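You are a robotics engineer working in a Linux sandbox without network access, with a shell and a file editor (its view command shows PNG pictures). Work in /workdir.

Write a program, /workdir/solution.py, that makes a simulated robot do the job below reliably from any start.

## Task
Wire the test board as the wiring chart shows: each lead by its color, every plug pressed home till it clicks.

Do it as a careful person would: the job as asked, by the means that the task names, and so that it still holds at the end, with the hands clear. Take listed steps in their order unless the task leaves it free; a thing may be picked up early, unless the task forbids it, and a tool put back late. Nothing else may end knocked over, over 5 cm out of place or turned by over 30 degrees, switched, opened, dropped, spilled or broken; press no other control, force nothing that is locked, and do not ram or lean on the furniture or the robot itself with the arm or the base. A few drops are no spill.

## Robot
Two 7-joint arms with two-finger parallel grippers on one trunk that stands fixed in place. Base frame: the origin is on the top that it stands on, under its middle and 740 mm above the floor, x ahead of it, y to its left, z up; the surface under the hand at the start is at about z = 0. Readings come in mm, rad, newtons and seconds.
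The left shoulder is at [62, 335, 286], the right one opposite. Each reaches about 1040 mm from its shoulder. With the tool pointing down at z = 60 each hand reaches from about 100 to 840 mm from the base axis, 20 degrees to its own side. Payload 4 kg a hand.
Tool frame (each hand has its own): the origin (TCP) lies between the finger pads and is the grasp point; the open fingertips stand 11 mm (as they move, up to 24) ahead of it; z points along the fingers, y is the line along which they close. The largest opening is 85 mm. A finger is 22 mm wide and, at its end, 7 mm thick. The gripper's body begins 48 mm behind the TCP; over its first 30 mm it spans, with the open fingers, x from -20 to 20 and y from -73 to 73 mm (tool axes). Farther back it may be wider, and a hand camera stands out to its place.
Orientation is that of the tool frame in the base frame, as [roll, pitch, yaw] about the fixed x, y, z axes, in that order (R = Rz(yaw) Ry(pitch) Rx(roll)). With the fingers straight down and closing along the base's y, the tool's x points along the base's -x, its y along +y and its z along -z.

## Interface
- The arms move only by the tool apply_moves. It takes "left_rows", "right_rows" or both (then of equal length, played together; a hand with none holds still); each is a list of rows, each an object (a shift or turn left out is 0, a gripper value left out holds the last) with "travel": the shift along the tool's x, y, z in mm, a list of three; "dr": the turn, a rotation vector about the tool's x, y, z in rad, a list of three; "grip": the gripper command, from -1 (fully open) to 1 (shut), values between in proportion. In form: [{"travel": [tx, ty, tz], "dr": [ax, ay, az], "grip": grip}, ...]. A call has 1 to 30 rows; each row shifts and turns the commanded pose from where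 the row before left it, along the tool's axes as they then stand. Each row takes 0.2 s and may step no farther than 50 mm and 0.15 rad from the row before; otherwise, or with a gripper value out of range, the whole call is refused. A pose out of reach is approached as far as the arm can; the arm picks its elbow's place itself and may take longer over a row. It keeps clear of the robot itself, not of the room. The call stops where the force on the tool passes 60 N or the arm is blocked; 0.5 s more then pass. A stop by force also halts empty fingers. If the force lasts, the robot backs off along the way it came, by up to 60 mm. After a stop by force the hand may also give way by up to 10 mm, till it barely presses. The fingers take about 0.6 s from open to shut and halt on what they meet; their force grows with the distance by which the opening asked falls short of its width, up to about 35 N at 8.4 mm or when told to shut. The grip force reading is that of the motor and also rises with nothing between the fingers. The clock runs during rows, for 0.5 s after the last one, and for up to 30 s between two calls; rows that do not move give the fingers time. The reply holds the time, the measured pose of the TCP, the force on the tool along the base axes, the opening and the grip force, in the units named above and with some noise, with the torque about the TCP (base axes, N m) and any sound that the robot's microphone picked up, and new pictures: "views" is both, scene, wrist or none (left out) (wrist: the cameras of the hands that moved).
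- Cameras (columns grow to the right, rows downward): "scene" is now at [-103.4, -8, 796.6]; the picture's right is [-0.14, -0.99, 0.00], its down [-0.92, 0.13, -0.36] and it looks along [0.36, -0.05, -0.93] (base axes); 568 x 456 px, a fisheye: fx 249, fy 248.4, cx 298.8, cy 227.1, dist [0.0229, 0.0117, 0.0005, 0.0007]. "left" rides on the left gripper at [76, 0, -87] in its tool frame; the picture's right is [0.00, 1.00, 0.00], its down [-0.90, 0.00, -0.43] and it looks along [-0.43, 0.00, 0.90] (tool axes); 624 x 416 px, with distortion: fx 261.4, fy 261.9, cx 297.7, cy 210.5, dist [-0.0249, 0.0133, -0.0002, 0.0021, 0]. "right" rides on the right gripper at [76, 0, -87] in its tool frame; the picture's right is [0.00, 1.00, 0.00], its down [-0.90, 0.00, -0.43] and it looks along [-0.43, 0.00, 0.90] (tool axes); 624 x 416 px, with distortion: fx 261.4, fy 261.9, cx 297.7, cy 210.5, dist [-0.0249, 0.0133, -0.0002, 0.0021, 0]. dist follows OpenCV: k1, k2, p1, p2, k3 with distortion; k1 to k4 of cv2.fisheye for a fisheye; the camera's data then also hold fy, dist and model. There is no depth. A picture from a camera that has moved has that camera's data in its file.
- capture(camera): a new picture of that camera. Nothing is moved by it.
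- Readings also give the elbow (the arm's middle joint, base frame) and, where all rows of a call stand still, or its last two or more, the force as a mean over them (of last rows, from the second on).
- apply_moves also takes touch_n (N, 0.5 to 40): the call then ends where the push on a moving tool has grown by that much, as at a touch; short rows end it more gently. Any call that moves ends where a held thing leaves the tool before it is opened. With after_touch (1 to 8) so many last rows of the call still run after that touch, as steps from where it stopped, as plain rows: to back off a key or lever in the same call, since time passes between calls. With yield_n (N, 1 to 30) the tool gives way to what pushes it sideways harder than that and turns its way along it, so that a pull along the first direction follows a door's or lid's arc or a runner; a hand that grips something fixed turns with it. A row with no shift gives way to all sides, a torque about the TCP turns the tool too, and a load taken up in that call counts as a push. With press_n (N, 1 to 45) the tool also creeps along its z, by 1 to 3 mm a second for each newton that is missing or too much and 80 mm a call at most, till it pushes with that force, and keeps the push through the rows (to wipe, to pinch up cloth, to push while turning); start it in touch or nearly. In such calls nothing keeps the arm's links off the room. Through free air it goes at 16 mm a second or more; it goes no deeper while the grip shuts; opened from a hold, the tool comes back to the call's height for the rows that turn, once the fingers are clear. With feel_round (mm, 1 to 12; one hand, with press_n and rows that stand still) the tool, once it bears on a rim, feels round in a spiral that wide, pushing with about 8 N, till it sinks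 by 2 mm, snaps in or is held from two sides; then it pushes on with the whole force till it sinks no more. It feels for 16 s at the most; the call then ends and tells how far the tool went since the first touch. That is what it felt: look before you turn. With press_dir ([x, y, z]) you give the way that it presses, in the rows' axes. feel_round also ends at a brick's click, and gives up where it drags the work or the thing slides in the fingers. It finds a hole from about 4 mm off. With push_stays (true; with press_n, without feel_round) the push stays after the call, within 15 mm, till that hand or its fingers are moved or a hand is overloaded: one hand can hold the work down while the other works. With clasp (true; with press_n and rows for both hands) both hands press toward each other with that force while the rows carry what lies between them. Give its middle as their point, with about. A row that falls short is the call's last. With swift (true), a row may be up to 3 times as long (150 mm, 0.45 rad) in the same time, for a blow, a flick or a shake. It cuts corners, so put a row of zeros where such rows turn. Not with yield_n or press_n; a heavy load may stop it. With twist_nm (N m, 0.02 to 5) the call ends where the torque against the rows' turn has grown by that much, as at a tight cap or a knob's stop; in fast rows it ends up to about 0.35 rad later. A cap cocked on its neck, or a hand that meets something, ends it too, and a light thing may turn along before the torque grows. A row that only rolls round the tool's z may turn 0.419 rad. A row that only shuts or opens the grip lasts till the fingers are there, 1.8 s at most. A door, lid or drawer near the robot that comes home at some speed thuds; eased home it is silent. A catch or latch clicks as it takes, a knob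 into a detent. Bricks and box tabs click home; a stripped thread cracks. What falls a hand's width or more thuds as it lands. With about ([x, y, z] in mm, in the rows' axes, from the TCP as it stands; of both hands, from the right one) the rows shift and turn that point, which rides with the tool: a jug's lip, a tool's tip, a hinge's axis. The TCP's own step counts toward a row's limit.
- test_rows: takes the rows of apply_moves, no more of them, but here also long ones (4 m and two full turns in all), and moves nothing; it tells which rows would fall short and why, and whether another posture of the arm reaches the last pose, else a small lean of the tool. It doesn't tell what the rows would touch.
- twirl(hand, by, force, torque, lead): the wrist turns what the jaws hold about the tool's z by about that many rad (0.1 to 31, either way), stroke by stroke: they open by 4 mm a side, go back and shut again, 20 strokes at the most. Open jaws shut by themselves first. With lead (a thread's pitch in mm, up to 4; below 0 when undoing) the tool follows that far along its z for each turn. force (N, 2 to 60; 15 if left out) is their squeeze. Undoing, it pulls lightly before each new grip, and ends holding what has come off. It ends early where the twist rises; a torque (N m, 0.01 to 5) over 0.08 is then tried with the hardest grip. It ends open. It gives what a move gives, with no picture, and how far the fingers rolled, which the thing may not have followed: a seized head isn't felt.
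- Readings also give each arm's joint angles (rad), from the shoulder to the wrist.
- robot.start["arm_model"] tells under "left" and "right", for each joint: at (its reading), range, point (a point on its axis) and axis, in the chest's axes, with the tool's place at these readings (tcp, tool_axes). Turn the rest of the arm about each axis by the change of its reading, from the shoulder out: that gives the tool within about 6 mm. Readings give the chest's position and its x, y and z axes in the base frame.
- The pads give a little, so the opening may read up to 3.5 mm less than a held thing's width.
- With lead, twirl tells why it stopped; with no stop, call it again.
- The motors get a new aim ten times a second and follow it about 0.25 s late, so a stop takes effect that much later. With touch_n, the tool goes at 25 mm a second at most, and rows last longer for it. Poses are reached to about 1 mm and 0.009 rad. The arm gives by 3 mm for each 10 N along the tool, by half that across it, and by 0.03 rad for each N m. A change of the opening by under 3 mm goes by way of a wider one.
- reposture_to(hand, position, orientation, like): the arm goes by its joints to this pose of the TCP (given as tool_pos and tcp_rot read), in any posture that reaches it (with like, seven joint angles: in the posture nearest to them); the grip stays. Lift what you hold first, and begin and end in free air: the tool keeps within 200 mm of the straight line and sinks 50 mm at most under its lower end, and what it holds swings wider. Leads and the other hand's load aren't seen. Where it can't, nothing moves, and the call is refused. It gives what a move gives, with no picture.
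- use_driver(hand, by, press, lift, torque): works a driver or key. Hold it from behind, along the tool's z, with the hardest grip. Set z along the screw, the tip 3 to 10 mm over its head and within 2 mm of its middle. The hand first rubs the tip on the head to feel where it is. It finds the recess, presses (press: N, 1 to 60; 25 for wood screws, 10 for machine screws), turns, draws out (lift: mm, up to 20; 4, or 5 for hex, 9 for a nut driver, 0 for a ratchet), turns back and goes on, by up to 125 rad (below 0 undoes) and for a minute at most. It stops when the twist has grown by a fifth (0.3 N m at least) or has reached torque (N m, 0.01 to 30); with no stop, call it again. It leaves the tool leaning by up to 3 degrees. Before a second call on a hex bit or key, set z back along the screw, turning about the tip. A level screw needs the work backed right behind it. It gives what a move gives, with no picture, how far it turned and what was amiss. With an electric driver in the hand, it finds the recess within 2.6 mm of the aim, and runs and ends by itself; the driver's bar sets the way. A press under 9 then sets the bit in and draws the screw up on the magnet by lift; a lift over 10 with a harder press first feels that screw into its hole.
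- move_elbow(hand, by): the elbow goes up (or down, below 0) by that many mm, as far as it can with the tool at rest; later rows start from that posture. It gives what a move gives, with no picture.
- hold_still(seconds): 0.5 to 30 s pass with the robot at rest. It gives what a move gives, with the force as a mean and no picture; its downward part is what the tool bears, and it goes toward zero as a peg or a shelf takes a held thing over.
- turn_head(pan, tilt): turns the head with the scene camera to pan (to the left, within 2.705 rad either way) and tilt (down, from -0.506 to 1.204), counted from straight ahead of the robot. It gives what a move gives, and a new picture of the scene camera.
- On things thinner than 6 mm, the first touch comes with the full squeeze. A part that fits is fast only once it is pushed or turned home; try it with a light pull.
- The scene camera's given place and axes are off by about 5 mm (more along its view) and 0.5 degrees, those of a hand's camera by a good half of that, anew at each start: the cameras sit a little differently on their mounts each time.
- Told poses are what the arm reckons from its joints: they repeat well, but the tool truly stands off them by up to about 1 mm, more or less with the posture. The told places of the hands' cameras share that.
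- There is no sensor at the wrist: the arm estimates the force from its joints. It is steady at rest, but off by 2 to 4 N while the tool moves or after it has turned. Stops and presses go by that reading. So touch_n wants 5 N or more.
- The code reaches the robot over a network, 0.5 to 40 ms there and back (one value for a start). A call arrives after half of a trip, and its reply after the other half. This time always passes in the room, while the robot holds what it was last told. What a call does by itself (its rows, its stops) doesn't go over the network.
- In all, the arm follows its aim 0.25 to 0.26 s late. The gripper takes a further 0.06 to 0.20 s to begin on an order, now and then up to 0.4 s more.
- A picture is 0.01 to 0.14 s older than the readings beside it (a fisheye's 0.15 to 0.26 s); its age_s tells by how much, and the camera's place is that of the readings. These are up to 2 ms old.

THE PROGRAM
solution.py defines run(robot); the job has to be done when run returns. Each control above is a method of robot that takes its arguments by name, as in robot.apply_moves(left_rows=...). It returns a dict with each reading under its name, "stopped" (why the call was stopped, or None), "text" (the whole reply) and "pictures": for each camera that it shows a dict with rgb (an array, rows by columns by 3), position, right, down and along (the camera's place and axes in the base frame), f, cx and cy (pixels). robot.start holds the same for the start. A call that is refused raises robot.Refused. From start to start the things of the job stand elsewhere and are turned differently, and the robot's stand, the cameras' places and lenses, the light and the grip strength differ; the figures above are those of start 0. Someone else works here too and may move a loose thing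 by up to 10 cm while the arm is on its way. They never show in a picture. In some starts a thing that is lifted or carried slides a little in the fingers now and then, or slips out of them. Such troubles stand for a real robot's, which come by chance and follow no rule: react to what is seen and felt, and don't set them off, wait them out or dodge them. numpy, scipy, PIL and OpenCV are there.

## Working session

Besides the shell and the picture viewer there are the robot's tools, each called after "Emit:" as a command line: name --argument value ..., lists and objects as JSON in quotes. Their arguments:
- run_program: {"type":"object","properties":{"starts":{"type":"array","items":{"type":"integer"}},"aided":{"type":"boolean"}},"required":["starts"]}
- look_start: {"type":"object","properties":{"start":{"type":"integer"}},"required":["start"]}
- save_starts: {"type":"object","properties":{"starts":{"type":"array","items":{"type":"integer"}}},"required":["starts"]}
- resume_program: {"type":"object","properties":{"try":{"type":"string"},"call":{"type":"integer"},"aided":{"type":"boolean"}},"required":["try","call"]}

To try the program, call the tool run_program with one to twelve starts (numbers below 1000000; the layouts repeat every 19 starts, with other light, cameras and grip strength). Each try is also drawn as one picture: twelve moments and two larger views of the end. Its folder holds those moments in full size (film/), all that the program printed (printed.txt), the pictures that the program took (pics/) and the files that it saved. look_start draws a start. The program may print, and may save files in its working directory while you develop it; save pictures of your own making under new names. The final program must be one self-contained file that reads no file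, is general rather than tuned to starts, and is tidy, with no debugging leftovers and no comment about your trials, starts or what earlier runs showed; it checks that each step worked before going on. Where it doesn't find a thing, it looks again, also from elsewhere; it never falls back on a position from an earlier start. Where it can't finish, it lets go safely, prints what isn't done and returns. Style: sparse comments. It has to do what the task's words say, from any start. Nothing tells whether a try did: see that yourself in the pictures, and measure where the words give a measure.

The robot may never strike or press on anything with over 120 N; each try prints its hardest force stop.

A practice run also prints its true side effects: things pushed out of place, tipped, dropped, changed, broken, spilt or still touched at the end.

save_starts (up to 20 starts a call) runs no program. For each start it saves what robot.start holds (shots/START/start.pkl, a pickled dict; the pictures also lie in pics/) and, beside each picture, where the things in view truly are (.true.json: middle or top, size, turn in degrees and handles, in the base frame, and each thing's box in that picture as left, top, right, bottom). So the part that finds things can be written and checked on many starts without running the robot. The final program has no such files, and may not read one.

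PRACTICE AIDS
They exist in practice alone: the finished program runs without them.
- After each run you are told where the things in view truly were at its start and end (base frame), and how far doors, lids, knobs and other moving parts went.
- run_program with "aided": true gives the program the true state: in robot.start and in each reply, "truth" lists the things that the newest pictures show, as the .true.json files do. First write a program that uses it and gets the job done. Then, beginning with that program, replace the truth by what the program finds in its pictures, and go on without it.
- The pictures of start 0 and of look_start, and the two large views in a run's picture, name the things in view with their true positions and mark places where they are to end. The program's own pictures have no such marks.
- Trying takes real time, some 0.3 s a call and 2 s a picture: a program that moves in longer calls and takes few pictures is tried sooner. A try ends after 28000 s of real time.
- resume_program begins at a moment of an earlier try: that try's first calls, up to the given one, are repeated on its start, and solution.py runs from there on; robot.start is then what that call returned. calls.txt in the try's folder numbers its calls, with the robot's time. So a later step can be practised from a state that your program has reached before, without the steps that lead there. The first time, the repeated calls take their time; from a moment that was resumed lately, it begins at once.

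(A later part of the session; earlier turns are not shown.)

```bash
cd /workdir && cat src/e_arm.py src/f_plan.py
```

```text
# ---------------------------------------------------------------- moving

class Link:
    """Passes calls to the robot and keeps its latest readings and all that it has heard."""

    def __init__(self, robot):
        self.robot, self.readings, self.sounds = robot, dict(robot.start), ""

    def call(self, control, **arguments):
        try:
            reply = getattr(self.robot, control)(**arguments)
        except self.robot.Refused as refusal:
            raise Trouble(f"{control} was refused: {refusal}") from None
        self.readings.update(reply)
        self.sounds += f" {reply.get('heard', '')}"
        return reply

    def heard(self, sound):
        return self.sounds.count(sound)


class Arm:
    SWIVELS = np.arange(-60, 76, 7.5)
    WEIGHTS = np.array([1.0, 1.0, 0.6, 0.8, 0.5, 0.6, 0.8])
    SIGHT = unit(np.array([-0.22, 0.0, 1.0]))

    def __init__(self, link, room, hand):
        self.link, self.room, self.hand, self.side = link, room, hand, SIDE[hand]
        self.linkage = Linkage(link.robot.start, hand)
        self.aim = self.pose
        self.eye = self.pose.local(link.robot.start["pictures"][hand]["position"])
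        self.mount = np.zeros(6)
        self.rest = self.rods()  # where this arm waits while the other one moves
        self.board = self.other = None
        self.hold = self.tether = None  # the plug in the fingers, and where the other end of its lead is

    def reading(self, name):
        return np.array(self.link.readings[f"{self.hand}_{name}"], float)

    @property
    def pose(self):
        return Pose(self.reading("tool_pos"), Rotation.from_euler("xyz", self.reading("tcp_rot")).as_matrix())

    @property
    def q(self):
        return self.reading("joint angles")

    @property
    def gap(self):
        return float(np.clip(self.reading("finger_gap"), 0, 85))

    def rods(self):
        points = self.linkage.forward(self.q[None])[0][0]
        return [(points[1], points[3], 58), (points[3], points[5], 58), (points[5], points[7], 80)]

    def command(self, control, **arguments):
        reply = self.link.call(control, **arguments)
        if self.hold and self.gap < 8:
            self.aim, self.hold = self.pose, None
            raise Slip("the plug slipped out of the fingers")
        return reply

    def slide(self, *goals, gap=None, step=30.0, wait=0, **options):
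        """Moves in straight lines."""
        stops = [self.aim]
        for goal in goals or [self.aim]:
            start = stops[-1]
            far, angle = start.gap(goal)
            count = int(np.clip(np.ceil(max(far / step, angle / 6)), 1, (30 - wait) // max(len(goals), 1)))
            stops += [start.toward(goal, (k + 1) / count) for k in range(count)]
        stops += stops[-1:] * wait
        rows = [{"travel": a.local(b.p).round(5).tolist(), "dr": rotvec(a.R.T @ b.R).round(7).tolist()}
                for a, b in zip(stops, stops[1:])]
        if gap is not None:
            rows[0]["grip"] = float(1 - gap / 42.5)
        reply = self.command("apply_moves", **{f"{self.hand}_rows": rows}, **options)
        cut_short = reply["stopped"] or "out of reach" in reply["text"] or "press_n" in options
        self.aim = self.pose if cut_short else stops[-1]
        return reply

    def reach(self, *goals, **options):
        reply = self.slide(*goals, **options)
        far, angle = self.pose.gap(goals[-1])
        if far > 6 or angle > 3:
            raise Trouble(f"the {self.hand} hand fell {far:.0f} mm short ({reply['stopped'] or 'out of reach'})")
        return reply

    def lower(self, goal, tolerance):
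        """Goes down gently, once more with a narrower opening if a finger lands on something, and eases off what it touches."""
        touched = self.slide(goal, step=5, touch_n=10)["stopped"]
        if self.pose.gap(goal)[0] > tolerance:
            self.slide(self.aim.shifted(3 * Z))
            self.slide(gap=min(self.gap, 19.5), wait=2)
            touched = self.slide(goal, step=3, touch_n=10)["stopped"]
            debug("narrowed", self, self.pose.p - goal.p)
        if self.pose.gap(goal)[0] > tolerance:
            raise Trouble("the fingers met something above the plug")
        if touched:
            self.slide(self.aim.shifted(0.7 * Z))

    def look(self, reply=None):
        reply = reply or self.slide(views="wrist")
        view = View(reply["pictures"][self.hand], self.mount)
        for low, high in hand_boxes(self.gap):
            view.hide(self.pose(box_skin(low, high, 200)))
        for rod in self.other.rods() + [((60, y, 0), (60, y, 286), 54) for y in (-330, 330)]:
            view.hide_rod(*rod)
        return view

    def clearances(self, q):
        """For each posture: how far the hand is from things, the arm from things and the robot, the hand above leads."""
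        points, _, R = self.linkage.forward(q)
        centres, radii = hand_spheres(self.gap)
        keep = (radii > 0) | (np.arange(len(radii)) % 5 == 0)
        tips = np.concatenate([box_skin(*box, 200) for box in hand_boxes(self.gap)] + [[(8, 0, 42)]])
        centres, radii = np.r_[centres[keep], tips], np.r_[radii[keep], np.zeros(len(tips))]
        hand = points[:, 7:] + centres @ R.transpose(0, 2, 1)
        return np.stack([(self.room.distance(hand) - radii).min(1),
                         np.minimum(self.limb_clearance(q), (self.robot_distance(hand) - radii).min(1)),
                         (self.room.headroom(hand) - radii).min(1)], 1)

    def robot_distance(self, points):
        return np.min([trunk_distance(points)] + [rod_distance(points, a, b) - r for a, b, r in self.other.rest], 0)

    def limb_clearance(self, q):
        limbs = self.linkage.spheres(q)[:, 2:]
        return np.minimum(self.room.distance(limbs), self.robot_distance(limbs)).min(1) - 52

    def postures(self, *poses):
        """Postures for the first pose from which the others are reached in straight lines, and how awkward each is."""
        first, good, slack = None, True, np.inf
        for pose in poses:
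            q, exists = self.linkage.postures(pose, self.SWIVELS)
            first = q if first is None else first
            slack = np.minimum(slack, self.linkage.slack(q))
            good = good & exists & (slack > 0.05) & (abs(q - first).max(1) < 1.2) & (q[:, 5] > 0.2) & (q[:, 1] > 0.08)
            if good.any():
                good[good] = self.limb_clearance(q[good]) > 22
            if not good.any():
                break
        strain = ((self.SWIVELS - 12) / 70) ** 2 + 3 * np.maximum(0.25 - slack, 0)
        return first[good], strain[good]

    def hand_clearance(self, pose, gap):
        centres, radii = hand_spheres(gap)
        centres = pose(centres)
        near = np.min([self.room.distance(centres), centres[:, 2], self.robot_distance(centres) - 12], 0)
        return (near - radii).min()

    def leeway(self, pose, gap):
        return min(self.hand_clearance(pose, gap), self.room.distance(pose(finger_points(gap))).min())

    def winding(self, pose):
        """A cost for having the cable, which leaves the fingers on the side away from the camera, run round the hand."""
        facing = unit(-pose.R[:2, 0]) @ unit((self.tether - pose.p)[:2])
        return max(0, np.degrees(np.arccos(np.clip(facing, -1, 1))) - 80) ** 2 / 1400

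    def effort(self, a, b):
        return norm((np.asarray(a)[..., None, :] - b) * self.WEIGHTS)

    def detours(self, ends):
        """Postures by way of which the arm might get from one posture to another."""
        a, b, middle = (self.linkage.pose(q) for q in (*ends, ends.mean(0)))
        stops = [self.postures(Pose((*p[:2], max(a.p[2], b.p[2]) + rise), R))[0][::3]
                 for rise in (40, 100, 200) for p, R in ((a.p, a.R), (b.p, b.R), ((a.p + b.p) / 2, middle.R))]
        scatter = np.random.default_rng(0).normal(size=(300, 7)) * np.tile((0.15, 0.3, 0.6), 100)[:, None]
        return np.concatenate(stops + [np.linspace(*ends, 300) + scatter])

    def route(self, goal, tethered):
        """Postures to pass through, or None."""
        ends = np.array([self.q, goal])
        needed = np.minimum(self.clearances(ends).min(0) - 3, (25, 20, 0))

        def allowed(q):
            good = (self.linkage.slack(q) > 0.02) & (self.clearances(q) >= needed).all(1)
            if tethered:
                stretch = norm(self.linkage.forward(np.r_[ends, q])[0][:, 7] - self.tether)
                good &= stretch[2:] < max(stretch[:2].max() + 15, 250)
            return good

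        def free(a, b):
            path = np.linspace(a, b, int(self.effort(a, b)[0] / 0.07) + 7)[1:-1]
            return allowed(path[4::5]).all() and allowed(path).all()

        if free(*ends):
            return [goal]
        stops = self.detours(ends)
        stops = np.r_[ends, stops[allowed(stops)]]
        costs = 0.4 + self.effort(stops, stops) ** 1.3
        for _ in range(300):
            onward, way = dijkstra(costs, indices=1, return_predecessors=True)[1], [0]
            if onward[0] < 0:
                break
            while way[-1] != 1:
                way.append(onward[way[-1]])
            blocked = [(a, b) for a, b in zip(way, way[1:]) if not free(stops[a], stops[b])]
            if not blocked:
                return list(stops[way[1:]])
            for a, b in blocked:
                alike = np.outer(*np.exp(-self.effort(stops[[a, b]], stops) ** 2 / 0.3))
                costs += 0.3 * (alike + alike.T)
                costs[a, b] = costs[b, a] = np.inf
        return None

    def travel(self, goal, postures=None, tethered=False):
        """Moves through free air, by the joints, to the cheapest of the postures that has a route."""
        options, costs = postures or self.postures(goal)
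        problem = "no way is free"
        for k in np.argsort(self.effort(self.q, options) + costs)[:4]:
            try:
                stops = self.route(options[k], tethered)
                for stop in stops or []:
                    count = int(self.effort(self.q[:6].tolist() + [stop[6]], stop)[0] / 0.9) + 1
                    for q in np.linspace(self.q, stop, count + 1)[1:]:
                        self.swing(q, goal if np.allclose(q, options[k]) else self.linkage.pose(q))
                if stops:
                    return
            except Trouble as trouble:
                problem = trouble
        raise Trouble(f"the {self.hand} hand can't get to {goal.p.round()}: {problem}")

    def swing(self, q, pose):
        reply = self.command("reposture_to", hand=self.hand, position=pose.p.tolist(), like=q.tolist(),
                             orientation=Rotation.from_matrix(pose.R).as_euler("xyz").tolist())
        arrived = not reply["stopped"] and self.pose.gap(pose)[0] < 8
        self.aim = pose if arrived else self.pose
        if not arrived:
            raise Trouble(reply["stopped"] or "it fell short")

    def viewpoint(self, target, distance, yaw, lean):
        R = leaning(yaw, lean)
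        return Pose(target - R @ (distance * self.SIGHT + self.eye), R)

    def look_from(self, wishes):
        """Takes a picture from the best of these poses, each with a cost, that is easy to get to."""
        options = []
        for cost, goal in sorted(wishes, key=lambda wish: wish[0]):
            if len(options) > 2 and cost > min(option[0] for option in options):
                break
            ahead = goal([(0, 0, 0), (0, 0, -300)])[:, 0].min() > 20
            if ahead and self.room.headroom(goal(finger_points(self.gap))).min() > 0 and self.hand_clearance(goal, self.gap) > 20:
                postures = self.postures(goal)
                if len(postures[0]):
                    options.append((cost + 0.6 * (self.effort(self.q, postures[0]) + postures[1]).min(), goal, postures))
        for _, goal, postures in sorted(options, key=lambda option: option[0])[:3]:
            with suppress(Trouble):
                self.travel(goal, postures)
                return self.look()
        raise Trouble(f"the {self.hand} camera can't get a view")

    def look_along(self, target, distance, yaw, lean):
        return self.look_from([(farther / 40 + abs(swing) / 25 + abs(tip) / 12,
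                                self.viewpoint(np.asarray(target, float), distance + farther, yaw + swing, lean + tip))
                               for farther in (0, 50, 120) for swing in range(-160, 181, 20) for tip in (0, 12, -12, 24)])

    def look_at(self, target, distance, earlier=()):
        """Looks down at a point, from another direction than the earlier views did."""
        wishes = []
        for farther, yaw, lean in product((0, 50, 120), range(0, 360, 20), (-12, 12, 36)):
            goal = self.viewpoint(target, distance + farther, yaw, lean)
            back = unit(goal(self.eye) - target)
            sameness = max([0] + [1 - norm(back - unit(view.pose.p - target)) / 0.7 for view in earlier]) ** 2
            sight = target + np.outer(np.arange(20, distance, 12), back)
            hidden = np.minimum(self.room.distance(sight), trunk_distance(sight)).min() < 12
            wishes.append((farther / 60 + 4 * sameness + 3 * hidden, goal))
        return self.look_from(wishes)

    def rise(self, height):
        """Goes straight up, as far as there is room."""
        for z in np.arange(height, self.aim.p[2] + 5, -15):
            goal = Pose((*self.aim.p[:2], z), self.aim.R)
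            if len(self.postures(goal)[0]) and self.hand_clearance(goal, self.gap) > 0:
                self.slide(goal, step=20)
                return

    def park(self):
        """Waits at its own side, with the elbow out of the other arm's way."""
        goal = Pose((200, 630 * self.side, 320), leaning(125 * self.side, 0))
        if self.pose.gap(goal)[0] > 10:
            options, costs = self.postures(goal)
            elbows = self.linkage.forward(options)[0][:, 3]
            self.travel(goal, (options, costs + abs(elbows[:, 0] - 20) / 25))
        self.rest = self.rods()


# ---------------------------------------------------------------- planning a plug's way

class Hold:
    """A plug between the fingers: its middle in the tool frame, its slant from the tool's z, and which way it is gripped."""
    STRAIGHT, ASKEW = 7.0, 21.0

    def __init__(self, colour, middle, slant, wide=True):
        self.colour, self.middle, self.slant, self.wide = colour, middle, slant, wide
        self.pose = Pose(middle, turn(Y, slant) @ ALONG_TOOL)
        sides = [0, 1, 2] if wide else [0, 2, 1]
        self.body, self.prong = BODY[sides], PIN if colour == ROUND_LEAD else BLADE[sides]
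        self.tip = self.pose((BODY[0] + 2 * self.prong[0]) * X)

    def swivelled(self, slant):
        side = self.pose(box_skin(-self.body * (1, 0, 1), self.body * (1, 0, 1), 1))
        pivot = np.average(side, 0, 1e-6 + ((abs(side[:, 0]) < 11) & (side[:, 2] < finger_reach(16))))
        return Hold(self.colour, pivot + turn(Y, slant - self.slant) @ (self.middle - pivot), slant, self.wide)

    def straightened(self):
        return self.swivelled(self.STRAIGHT)

    def upright_at(self, point, yaw):
        R = leaning(yaw, -self.slant)
        return Pose(point - R @ self.tip, R)

    def measured(self, view, tool, trust):
        """The hold that best fits the plug's edges in the hand's own picture; trust draws it toward this one."""
        down, across = (cv2.Sobel(np.log(view.rgb + 15), cv2.CV_32F, *way, ksize=1) for way in ((0, 1), (1, 0)))
        out = np.cross(Y, unit((self.middle - tool.local(view.pose.p)) * (1, 0, 1)))
        dx, dz, slants = np.mgrid[-12:12.1:0.4, -6:6.1:1.5, -30:86:2.5].reshape(3, -1)
        middles, turns = self.middle + np.outer(dx, X) + np.outer(dz, Z), turn(Y, slants) @ ALONG_TOOL

        def shown(image, x, z, beyond, ys):
            return sample(image, view.project(tool((middles + turns @ (x, 0, z) + beyond * out)[:, None] + np.outer(ys, Y))))

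        def edge(*where, slope=down):
            steep = norm(shown(slope, *where))
            return 0.1 + (steep / (steep + 0.25)).mean(1)

        length, half, thick = self.body - 1.3
        if self.colour == ROUND_LEAD:
            tip, stem = edge(18.5, 0, 1.9, (0,)), edge(17, 0, 0, (-2.5, 2.5), slope=across)
        else:
            _, y, z = self.prong - (0, 0.5, 1)
            tip, stem = edge(24, z, 0, (-1.5, 0, 1.5)), edge(21, z, -1, (-y, y), slope=across)
        front, ridge = edge(length, thick, 0.2, (-5, -2, 2, 5)), edge(-length, thick, -0.5, (-5, 5))
        sides, collar = (0.7 - half, half - 0.7), edge(-23, 2.3, -0.4, (0,))
        back = np.where(slants < 50, edge(-length, -thick, -1.8, sides), edge(-length, thick, -2, sides))
        sleeve = np.max([edge(x, 5.9 + 0.15 * x, -1.1, (0,)) for x in range(-20, -13, 2)], 0)
        face = np.max([edge(x, self.body[2], -1, (0,)) for x in range(-8, 5, 2)], 0)
        beside_cable = shown(matte(view, self.colour, 2), -27, 0, -1, (-3.2, 3.2)).mean(1) * (self.colour != "white")
        fit = np.log(front * back * collar * (tip * stem * ridge) ** 0.4) - 0.8 * sleeve - face - 2 * beside_cable
        k = (fit - (dx / 8) ** 2 - (dz / 4) ** 2 - trust * np.hypot(1, (slants - self.slant) / 15)).argmax()
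        return Hold(self.colour, middles[k], slants[k], self.wide)


def grasp(plug, colour, lean, height, roll=0):
    """The tool's pose on a plug, leaning over its cable with the fingertips that high above its underside, and the hold."""
    pitch = np.clip(np.degrees(np.arcsin(plug.R[2, 0])), -50, 0 if plug.p[2] < 13 else 30)
    frame = Pose(plug.p, turn(Z, heading(plug.R[:, 0])) @ turn(Y, -pitch) @ turn(X, roll))
    if frame.p[2] < rest_height(frame) + 5:
        frame.p[2] = rest_height(frame)
    R = leaning(180, lean)
    tool = Pose(np.array([-15 + 0.28 * lean, 0, height - BODY[2]]) - R @ (-11, 0, finger_reach(16)), R)
    return frame @ tool, Hold(colour, tool.inverse().p, 90 - lean)


def insertions(arm, name, hold, yaws=None):
    """Ways to stand a held plug in a socket: the yaw, and the postures above it with their costs."""
    turns = range(0, 360, 30) if name in ROUND_SOCKETS else (0, 180) if hold.wide else (90, 270)
    ways = []
    for yaw in yaws or heading(arm.board.R[:, 0]) + np.array(turns):
        home = hold.upright_at(arm.board(SOCKETS[name]) - 2 * hold.prong[0] * Z, yaw)
        leeway = arm.leeway(home, 22)
        options, costs = arm.postures(arm.room.above(home, SOCKET_HOVER), home)
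        if leeway > -0.5 and len(options):
            ways.append((yaw, options, costs + max(0, 6 - leeway) / 3 + arm.winding(home)))
    return ways


def usual_insertions(arm, name, colour):
    return insertions(arm, name, grasp(Pose((0, 0, 0)), colour, 46, 1)[1].straightened())


def stations(arm, hold):
    """Ways to straighten a plug: its prong rests against a housing while the hand turns round it.
    Gives the poses of that turn, the step back from the housing and a cost."""
    stages = [hold.swivelled(slant) for slant in np.linspace(hold.slant, Hold.STRAIGHT, 5)]
    for middle, size, top in HOUSINGS[:-1]:
        for point, outward in zip(*outline(middle, np.array(size, float), top, 25, 16)):
            point, back, arc = arm.board(point), 7 * arm.board.R @ outward, []
            for stage in stages:
                R = leaning(heading(back), max(32 - stage.slant, -24))
                arc.append(Pose(point - R @ (stage.tip + stage.prong[2] * stage.pose.R[:, 2]), R))
            fingers = arc[0](finger_points(16)) - point
            depth = np.min(fingers[fingers @ unit(back) < 1, 2] - 3, initial=12)
            arc = [pose.shifted(-depth * Z) for pose in arc]
            body = np.r_[arc[0](hold.pose(box_skin(-BODY, BODY, 8))), arc[0](finger_points(16)), arc[-1](finger_points(16))]
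            ends = [pose.shifted(by) for pose in (arc[0], arc[-1]) for by in (0, back)]
            if depth > 4 and arm.room.distance(body + back).min() > 2.5 and min(arm.hand_clearance(end, 16) for end in ends) > 8:
                crowding = sum(max(0, 1 - norm(arm.room.socket(name) - point) / 110) for name in arm.room.seated)
                yield arc, back, 2 * crowding + arm.winding(arc[0])


def chain(arm, postures, ways):
    """For each posture, the cost of going on to the cheapest of these insertions."""
    return np.min([(arm.effort(postures, options) + costs).min(-1) for _, options, costs in ways], 0)


def brushing(tool, cable):
    """How far the hand pushes a cable down on its way to this pose."""
    centres, radii = hand_spheres(32)
    apart = cable[:, None] - tool(centres)
    under = (radii + 7) ** 2 - norm(apart[..., :2]) ** 2
    return np.max((apart[..., 2] + np.sqrt(abs(under)))[under > 0], initial=0)


def plan_grasp(arm, end, name, best_lean):
    """The cheapest way to take a plug for a socket: its cost, style, opening and postures."""
    onward, plans = usual_insertions(arm, name, end.colour), []
    for lean, height in product((54, 46, 38, 30, 22), (1.3, 5)) if onward else ():
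        tool, _ = grasp(end.plug, end.colour, lean, height)
        hover = arm.room.above(tool, GRASP_HOVER)
        options, costs = arm.postures(hover, tool)
        for gap in (32, 26, 22) if len(options) else ():
            leeway = arm.leeway(tool, gap)
            if leeway < 0.5 or arm.hand_clearance(hover, gap) < 8:
                continue
            centres, radii = hand_spheres(gap)
            clutter = (arm.room.clutter_distance(tool(centres)) - radii).min()
            cost = (abs(lean - best_lean) / 16 + (height > 2) + (32 - gap) ** 2 / 110 + max(0, 5 - leeway) / 4
                    + np.clip(4 - clutter, 0, 8) / 6 + end.crowding(tool, (gap + 5, 18)) + brushing(tool, end.cable) / 20)
            ahead = costs + chain(arm, options, onward)
            plans.append((cost + (0.2 * arm.effort(arm.q, options) + ahead).min(), (lean, height), gap, (options, 3 * ahead)))
    return min(plans, key=lambda plan: plan[0], default=None)


def plan_tow(arm, end, tried):
    """The cheapest way to pinch a plug in a tight place, or its cable: the cost, pose, opening and postures."""
    cable, plans = np.r_[end.plug([(-23, 0, 0)]), end.cable[:End.OWN]], []
    spots = [(end.plug.p + 9 * Z, end.plug.R[:, 0], (30, 23), 0.5)]
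    spots += [(cable[k], cable[k - 1] - cable[k + 1], (36, 24, 13), k / 6) for k in range(1, len(cable) - 2, 2)]
    for (spot, along, gaps, cost), flip, lean in product(spots, (0, 180), (0, 20, -20, 40)):
        R = leaning(heading(-along) + flip, lean)
        deepest = Pose(spot - R @ (-8 * np.sign(lean), 0, finger_reach(10)) - min(14, spot[2] - 1) * Z, R)
        options, costs = arm.postures(arm.room.above(deepest, GRASP_HOVER), deepest)
        for narrower, gap in enumerate(gaps) if len(options) else ():
            for raised in np.arange(0, min(14, spot[2] - 1) + 0.1, 2):
                tool = deepest.shifted(raised * Z)
                if arm.leeway(tool, gap) > 0 and (leeway := arm.leeway(tool.shifted(5 * Z), gap)) > 1.5:
                    doubt = narrower / 2 + abs(lean - 5) / 30 + max(0, 4 - leeway) / 3 + brushing(tool, end.cable) / 20
                    doubt += 1.5 * end.crowding(tool, range(gap + 3, 0, -12)) + sum(3 * (norm(tool.p - place) < 10) for place in tried)
                    plans.append((cost + doubt + (0.2 * arm.effort(arm.q, options) + costs).min(), tool, gap, (options, costs)))
                    break
    return min(plans, key=lambda plan: plan[0], default=None)


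def open_spots(room):
    """Places on the table, and how much room each has."""
    spots = Room.grid(BODY[2])[::5, ::5].reshape(-1, 3)
    spots = spots[(spots[:, 0] > 120) & (norm(spots - room.board.p) < 440)]
    return spots, np.min([room.distance(spots), room.clutter_distance(spots) + 10, trunk_distance(spots) - 25], 0)


def resting_places(arm, carried, axes, cover, takers):
    """Poses, with their postures, that lay a plug where it is easy to take; carried is its pose in the tool frame."""
    room = arm.room
    spots, space = open_spots(room)
    spots = spots[(space > 45) & (norm(spots - arm.tether) < 250)]
    around = np.concatenate([radius * turn(Z, np.arange(0, 360, 8))[:, 0] for radius in (12, 22, 32)])
    effort = norm(spots - arm.pose(carried.p)) / 70 + np.minimum(cover(spots[:, None] * (1, 1, 0.4) + around).sum(1) / 2, 3)
    lowest = (np.r_[finger_points(16), carried(box_skin(-BODY, BODY + 10 * X, 99))] @ axes[2]).min()
    wishes = []
    for (spot, cost), yaw in product(zip(spots, effort), range(-150, 181, 30)):
        R = turn(Z, yaw) @ axes
        back = unit(-(R @ carried.R)[:2, 0])
        cost += abs(yaw) / 70 + 1 - back @ unit((arm.tether - spot)[:2])
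        wishes.append((cost, spot, heading(-back), Pose((*(spot - R @ carried.p)[:2], 2 - lowest), R)))
    for _, spot, ahead, tool in sorted(wishes, key=lambda wish: wish[0])[:2000]:
        grasps = [grasp(Pose(spot, turn(Z, ahead + off)), None, 42, 1.3)[0] for off in (0, -25, 25)]
        if all(arm.hand_clearance(pose, 32) > 6 for pose in grasps + [tool]):
            postures = arm.postures(room.above(tool, GRASP_HOVER), tool)
            if len(postures[0]) and any(all(len(hand.postures(pose)[0]) for pose in grasps) for hand in takers):
                yield tool, postures
```

```bash
cd /workdir && sed -n 1,290p src/g_job.py
```

```text
# ---------------------------------------------------------------- the job

class Job:
    def __init__(self, robot):
        self.link, self.room = Link(robot), Room()
        self.left, self.right = self.arms = [Arm(self.link, self.room, hand) for hand in SIDE]
        self.left.other, self.right.other = self.right, self.left
        self.wiring = {}
        self.sightings = {colour: [] for colour in COLOURS}
        self.setbacks = dict.fromkeys(COLOURS, 0)
        self.streak = dict.fromkeys(COLOURS, 0)  # setbacks since a lead's last click
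        self.seats = {}  # the hand's yaw and the kind of grip with which a plug went into each socket
        self.proud = set()  # sockets in which a plug stands without being home
        self.above = {colour: set() for colour in COLOURS}  # leads seen to lie on each lead
        self.misses, self.pinches = [], []  # where grasps failed, and where leads were towed from
        self.cover = lambda points: np.zeros(points.shape[:-1])

    def overview(self, pan=0.0, tilt=1.0):
        view = View(self.link.call("turn_head", pan=pan, tilt=tilt)["pictures"]["scene"])
        for rod in self.left.rods() + self.right.rods() + [((60, y, 0), (60, y, 286), 54) for y in (-330, 330)]:
            view.hide_rod(*rod)
        return view

    def survey(self):
        room = self.room
        for arm in self.arms:
            x, y, z = arm.pose.p
            arm.slide(Pose((min(x, 400), y, max(z, 345)), arm.pose.R), gap=32)
            arm.park()
        for pan, tilt in ((0.0, 1.0), (0.4, 0.8), (-0.4, 0.8)):
            scene = self.overview(pan, tilt)
            board = find_board(scene)
            chart = board and find_chart(scene, board)
            if chart:
                break
        else:
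            raise Trouble("the board and its chart aren't to be seen")
        room.board, room.chart, room.wall = board, chart, chart.p[0] + CHART_FOOT
        views = [scene]
        for arm in self.arms[::-1]:
            s = arm.side
            wide = [arm.look(), arm.look_along((250, 400 * s, 0), 400, 60 * s, 10),
                    arm.look_along(board((30, 320 * s, 0)), 400, 40 * s, 0), arm.look_along((210, 150 * s, 0), 360, 0, 10)]
            close = [(arm.look_along(board((-20, 40 * s, 30)), distance, yaw * s, lean), arm.pose)
                     for distance, yaw, lean in ((300, 10, 10), (260, 0, -12), (250, 90, 20), (260, 170, 10))]
            arm.board, arm.mount, misfit = calibrate(*zip(*close), arm.gap, board)
            if misfit > 1.5:
                raise Trouble("the board doesn't look as expected")
            for view in wide:
                view.pose = view.told.nudged(arm.mount)
            views += wide
            if arm is self.left:
                room.board = self.left.board.toward(self.right.board, 0.5)
                room.chart = room.board @ board.inverse() @ chart
                self.study_chart(arm)
            else:
                arm.park()
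        map_obstacles(views, room)
        for colour in COLOURS:
            self.sight(colour, views[2:5] + views[6:])
        debug("survey", self)

    def study_chart(self, arm):
        scores = []
        for count, (y, z) in enumerate(((0, 170), (-40, 70), (-70, 180), (-110, 50), (60, 130))):
            view = arm.look_along(chart_face(self.room.chart)((0, y, z)), 270, 180, 44)
            self.room.chart = fit_chart(view, self.room.chart, (12, 8, 4, 2))
            scores.append(chart_scores(view, self.room.chart))
            wiring, margin = read_chart(scores)
            if count and margin > 0.04:
                self.wiring = wiring
                return
        raise Trouble("the chart can't be read")

    def open_sockets(self, colour):
        return [name for name in self.wiring[colour] if name not in self.room.seated]

    def anchors(self, colour):
        return [self.room.socket(name) for name in self.wiring[colour] if name in self.room.seated]

    def loose(self, colour, points):
        """Whether a loose plug of this colour can be at these points."""
        free = (self.room.distance(points) > 2) & (trunk_distance(points) > 0) & (norm(points - self.room.board.p) < 720)
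        return np.all([free] + [norm(points - anchor) < LEAD_LENGTH for anchor in self.anchors(colour)], 0)

    def merit(self, score, place):
        """A plug's score, less where other things lay from the start."""
        return score - 0.2 * (self.room.clutter_distance(place[None])[0] < 6)

    def missed(self, place):
        return sum(norm(place - miss) < 20 for miss in self.misses)

    def sight(self, colour, views):
        """Notes where plugs of a colour seem to lie, the likeliest first."""
        found = [(self.merit(score, pose.p) - pose.p[2] / 150, pose.p)
                 for view in views for score, pose in find_plugs([view], colour, lambda p: self.loose(colour, p))]
        places = []
        for _, place in sorted(found, key=lambda f: -sum(max(score, 0) ** 3 for score, p in found if norm(p - f[1]) < 25)):
            if all(norm(place - other) > 25 for other in places):
                places.append(place)
        self.sightings[colour] = places[:4]

    def arm_for(self, place):
        return self.left if place[1] > self.room.board.p[1] / 2 else self.right

    def inspect(self, colour, place):
        """Plugs near a place with their merits, and the views that show them."""
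        def found(views, radius):
            plugs = find_plugs(views, colour, lambda p: self.loose(colour, p) & (norm(p - place) < radius))
            return sorted(((self.merit(score, pose.p), pose) for score, pose in plugs), key=lambda plug: -plug[0])

        arm, views = self.arm_for(place), []
        arm.other.park()
        for distance, enough in ((250, np.inf), (210, 0.7), (230, 0.5)):
            views.append(arm.look_at(place, distance, views))
            plugs = found(views, 170) if views[1:] else []
            debug("inspect", self, arm, colour, plugs)
            if plugs and plugs[0][0] > enough and sum(view.sees(plugs[0][1].p) for view in views) > 1:
                return [plug for plug in plugs if plug[0] > max(0.5, 0.72 * plugs[0][0])][:len(self.open_sockets(colour))], views
            rough = found(views[-1:], 220)
            if rough and rough[0][0] > 0.4:
                place = rough[0][1].p if norm(rough[0][1].p - place) > 50 else place
            elif views[1:] and not (plugs and plugs[0][0] > 0.35):
                break
        return [], views

    def locate(self, colour):
        """The loose ends of a lead. A doubtful find counts only after a look everywhere else."""
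        finds, searched = [], False
        while all(certainty < 0.7 for certainty, *_ in finds) and (self.sightings[colour] or not searched):
            if not self.sightings[colour]:
                searched = True
                self.search(colour)
                continue
            place = self.sightings[colour].pop(0)
            if (all(norm(place - anchor) < LEAD_LENGTH + 60 for anchor in self.anchors(colour))
                    and all(norm(place - plugs[0][1].p) > 50 for _, plugs, _ in finds)):
                with suppress(Trouble):
                    plugs, views = self.inspect(colour, place)
                    finds += [(merit - 0.08 * min(self.missed(plug.p), 2), plugs, views) for merit, plug in plugs[:1]]
        if not finds:
            raise Trouble("no loose plug of it is to be seen")
        _, plugs, views = max(finds, key=lambda find: find[0])
        self.sightings[colour] = [plug.p for _, plug in plugs]
        return [End(views, colour, plug) for _, plug in plugs]

    def search(self, colour):
        views = []
        for side, (x, y, distance) in product((1, -1), ((-170, 380, 340), (30, 340, 340), (-190, 120, 340), (-30, 90, 250), (60, 120, 250))):
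            place = self.room.board((x, y * side, 0))
            if all(norm(place - anchor) < LEAD_LENGTH for anchor in self.anchors(colour)):
                with suppress(Trouble):
                    self.arm_for(place).other.park()
                    views.append(self.arm_for(place).look_at(place, distance + 20 * (self.setbacks[colour] % 3), views[-1:]))
        self.sight(colour, views)
        debug("search", self, colour, np.round(self.sightings[colour]).tolist())

    def pick(self, colour, ends):
        """Takes up a plug and gives the arm and its socket. One that no hand can take is towed into the open."""
        place = ends[0].plug.p
        self.left.tether = self.right.tether = (self.anchors(colour) + [ends[-1].plug.p])[0]
        names, plans = sorted(self.open_sockets(colour), key=lambda name: norm(self.room.socket(name) - place)), []
        for rank, (name, arm) in enumerate(product(names, (self.arm_for(place), self.arm_for(place).other))):
            for end in ends if all(plan[0] > 6 for _, plan, *_ in plans) else ():
                if plan := plan_grasp(arm, end, name, 48 - 13 * (self.streak[colour] % 3)):
                    plan = plan[0] + 3 * self.missed(end.plug.p), *plan[1:]
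                    plans.append((plan[0] + 1.5 * rank + norm(end.plug.p - self.room.socket(name)) / 40, plan, end, arm, name))
        debug("plans", self, plans)
        if all(plan[0] > 7.5 for _, plan, *_ in plans) and self.tow(ends, min([plan[0] for _, plan, *_ in plans] + [np.inf])):
            raise Trouble("its plug had to be moved to where a hand can take it")
        if not plans:
            self.streak[colour] += 1
            raise Trouble("no hand can get at its plug")
        _, (_, style, gap, postures), end, arm, name = min(plans, key=lambda plan: plan[0])
        self.cover = end.cover
        self.misses.append(end.plug.p)
        arm.other.park()
        arm.slide(gap=gap)
        arm.travel(self.room.above(grasp(end.plug, colour, *style)[0], GRASP_HOVER), postures)
        self.close_on(arm, end, *style)
        self.misses.pop()
        self.sightings[colour] = [other.plug.p for other in ends if other is not end] + [end.plug.p]
        arm.rise(self.room.above(arm.aim, 65).p[2])
        self.check_hold(arm, 1.0)
        return arm, name

    def close_on(self, arm, end, lean, height):
        """Goes down on a plug, following it if it stirs, and grips it. One that lies on an edge is tried again with the hand rolled."""
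        def aimed(roll=0):
            tool, hold = grasp(end.plug, end.colour, lean, 5.5 if roll else height, roll)
            if arm.leeway(tool, arm.gap) < -1.5 or not len(arm.postures(tool)[0]):
                raise Trouble("the hand has no room at the plug")
            return tool, hold

        for above in (GRASP_HOVER, 22):
            if not end.follow(arm.look(arm.reach(aimed()[0].shifted(above * Z), wait=2, views="wrist"))) and above > 22:
                raise Trouble("the plug is no longer where it was")
            debug("hover", self, arm, end.colour, end.plug, 0)
        for _ in range(3):
            tool, hold = aimed()
            arm.lower(tool, 4)
            end.follow(arm.look())
            debug("hover", self, arm, end.colour, end.plug, 0)
            if abs((end.plug.p - tool(hold.middle)) @ end.plug.R[:, 0]) < 3:
                break
            arm.slide(arm.aim.shifted(4 * Z))
        likelier = np.copysign(22, np.sin(4 * np.arctan2(*end.plug.R[2, 1:])))
        rolls = [likelier, -likelier]
        while not self.grip(arm, tool, hold):
            debug("regrip", self, rolls, arm.gap)
            if not rolls or not 17 < arm.gap < 23:
                raise Trouble("the fingers didn't close on the plug's sides")
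            arm.slide(gap=27, wait=2)
            tool, hold = aimed(rolls.pop(0))
            arm.reach(tool.shifted(6 * Z))
            arm.lower(tool, 4)

    def grip(self, arm, tool, hold):
        """Closes softly, and squeezes only if no more than a plug's width is between the fingers."""
        arm.slide(gap=14.5, wait=4)
        if arm.gap < 17.4:
            arm.slide(gap=0, wait=2)
        if 12.5 < arm.gap < 17.2:
            arm.hold = Hold(hold.colour, arm.pose.local(tool(hold.middle)) * (1, 0, 1), hold.slant, arm.gap > 15.1)
        return arm.hold

    def check_hold(self, arm, trust=0.4):
        arm.hold = arm.hold.measured(arm.look(), arm.pose, trust)
        debug("held", self, arm)

    def tow(self, ends, limit):
        """Moves a plug to open table, if there is a way that costs less than the limit."""
        plans = [(plan[0] + (arm is not self.arm_for(end.plug.p)), *plan[1:], arm, end)
                 for arm, end in product(self.arms, ends) if (plan := plan_tow(arm, end, self.pinches))]
        if all(plan[0] >= limit for plan in plans):
            return False
        _, tool, gap, postures, arm, end = min(plans, key=lambda plan: plan[0])
        debug("tow", self, arm.hand, round(_, 1), tool.p, gap, tool.R[:, 2], end.plug.local(tool((0, 0, 20))))
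        self.cover = end.cover
        self.pinches.append(tool.p)
        arm.other.park()
        arm.slide(gap=gap)
        arm.travel(self.room.above(tool, GRASP_HOVER), postures)
        before = end.plug.p
        end.follow(arm.look(arm.reach(tool.shifted(35 * Z), wait=2, views="wrist")))
        following = tool.shifted((end.plug.p - before) * (1, 1, 0))
        tool = following if arm.leeway(following.shifted(5 * Z), gap) > 1.5 else tool
        arm.reach(tool.shifted(30 * Z))
        arm.lower(tool.shifted(-3 * Z), 16)
        arm.slide(arm.aim.shifted((finger_reach(10) - finger_reach(gap)) * Z), gap=min(gap - 4, 12), wait=4)
        if arm.gap > 17.4:
            raise Trouble("the fingers closed on more than its lead")
        arm.slide(gap=0, wait=3)
        debug("pinched", self, arm.pose.p - tool.p, arm.reading("finger_gap"), arm.look() and "")
        if arm.gap < 0.3:
            raise Trouble("the fingers missed its cable")
        carried, axes = arm.pose.inverse() @ end.plug, arm.aim.R
        arm.rise(self.room.above(tool, 65).p[2])
        self.lay_down(arm, end.colour, carried, axes)
        return True

    def lay_down(self, arm, colour, carried, axes):
        arm.other.tether = arm.tether
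        takers = [hand for hand in self.arms if all(usual_insertions(hand, name, colour) for name in self.open_sockets(colour))]
        for _, (tool, postures) in zip(range(4), resting_places(arm, carried, axes, self.cover, takers or self.arms)):
            with suppress(Trouble):
                arm.travel(self.room.above(tool, GRASP_HOVER), postures, tethered=True)
                arm.reach(tool.shifted(25 * Z))
                break
        arm.slide(Pose((*arm.aim.p[:2], 22), arm.aim.R), step=5, touch_n=7)
        self.sightings[colour].insert(0, arm.pose(carried.p))
        debug("laid", self, arm.pose(carried.p), heading(-(arm.pose @ carried).R[:, 0]), arm.gap)
        self.let_go(arm)

    def let_go(self, arm):
        arm.hold = None
        arm.slide(gap=max(arm.gap, 23), wait=2)
        arm.rise(arm.aim.p[2] + 35)
        arm.slide(gap=32)
        aside = arm.aim.shifted(35 * unit(arm.aim.R[:, 0] * (1, 1, 0)) + 50 * Z)
        if arm.hand_clearance(aside, 32) > 10 and len(arm.postures(aside)[0]):
            arm.slide(aside, step=15)
        arm.rise(LOOP_HEIGHT)

    def straighten(self, arm, name):
        hold = arm.hold
        onward, plans = insertions(arm, name, hold.straightened()), []
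        for arc, back, cost in stations(arm, hold) if onward else ():
```

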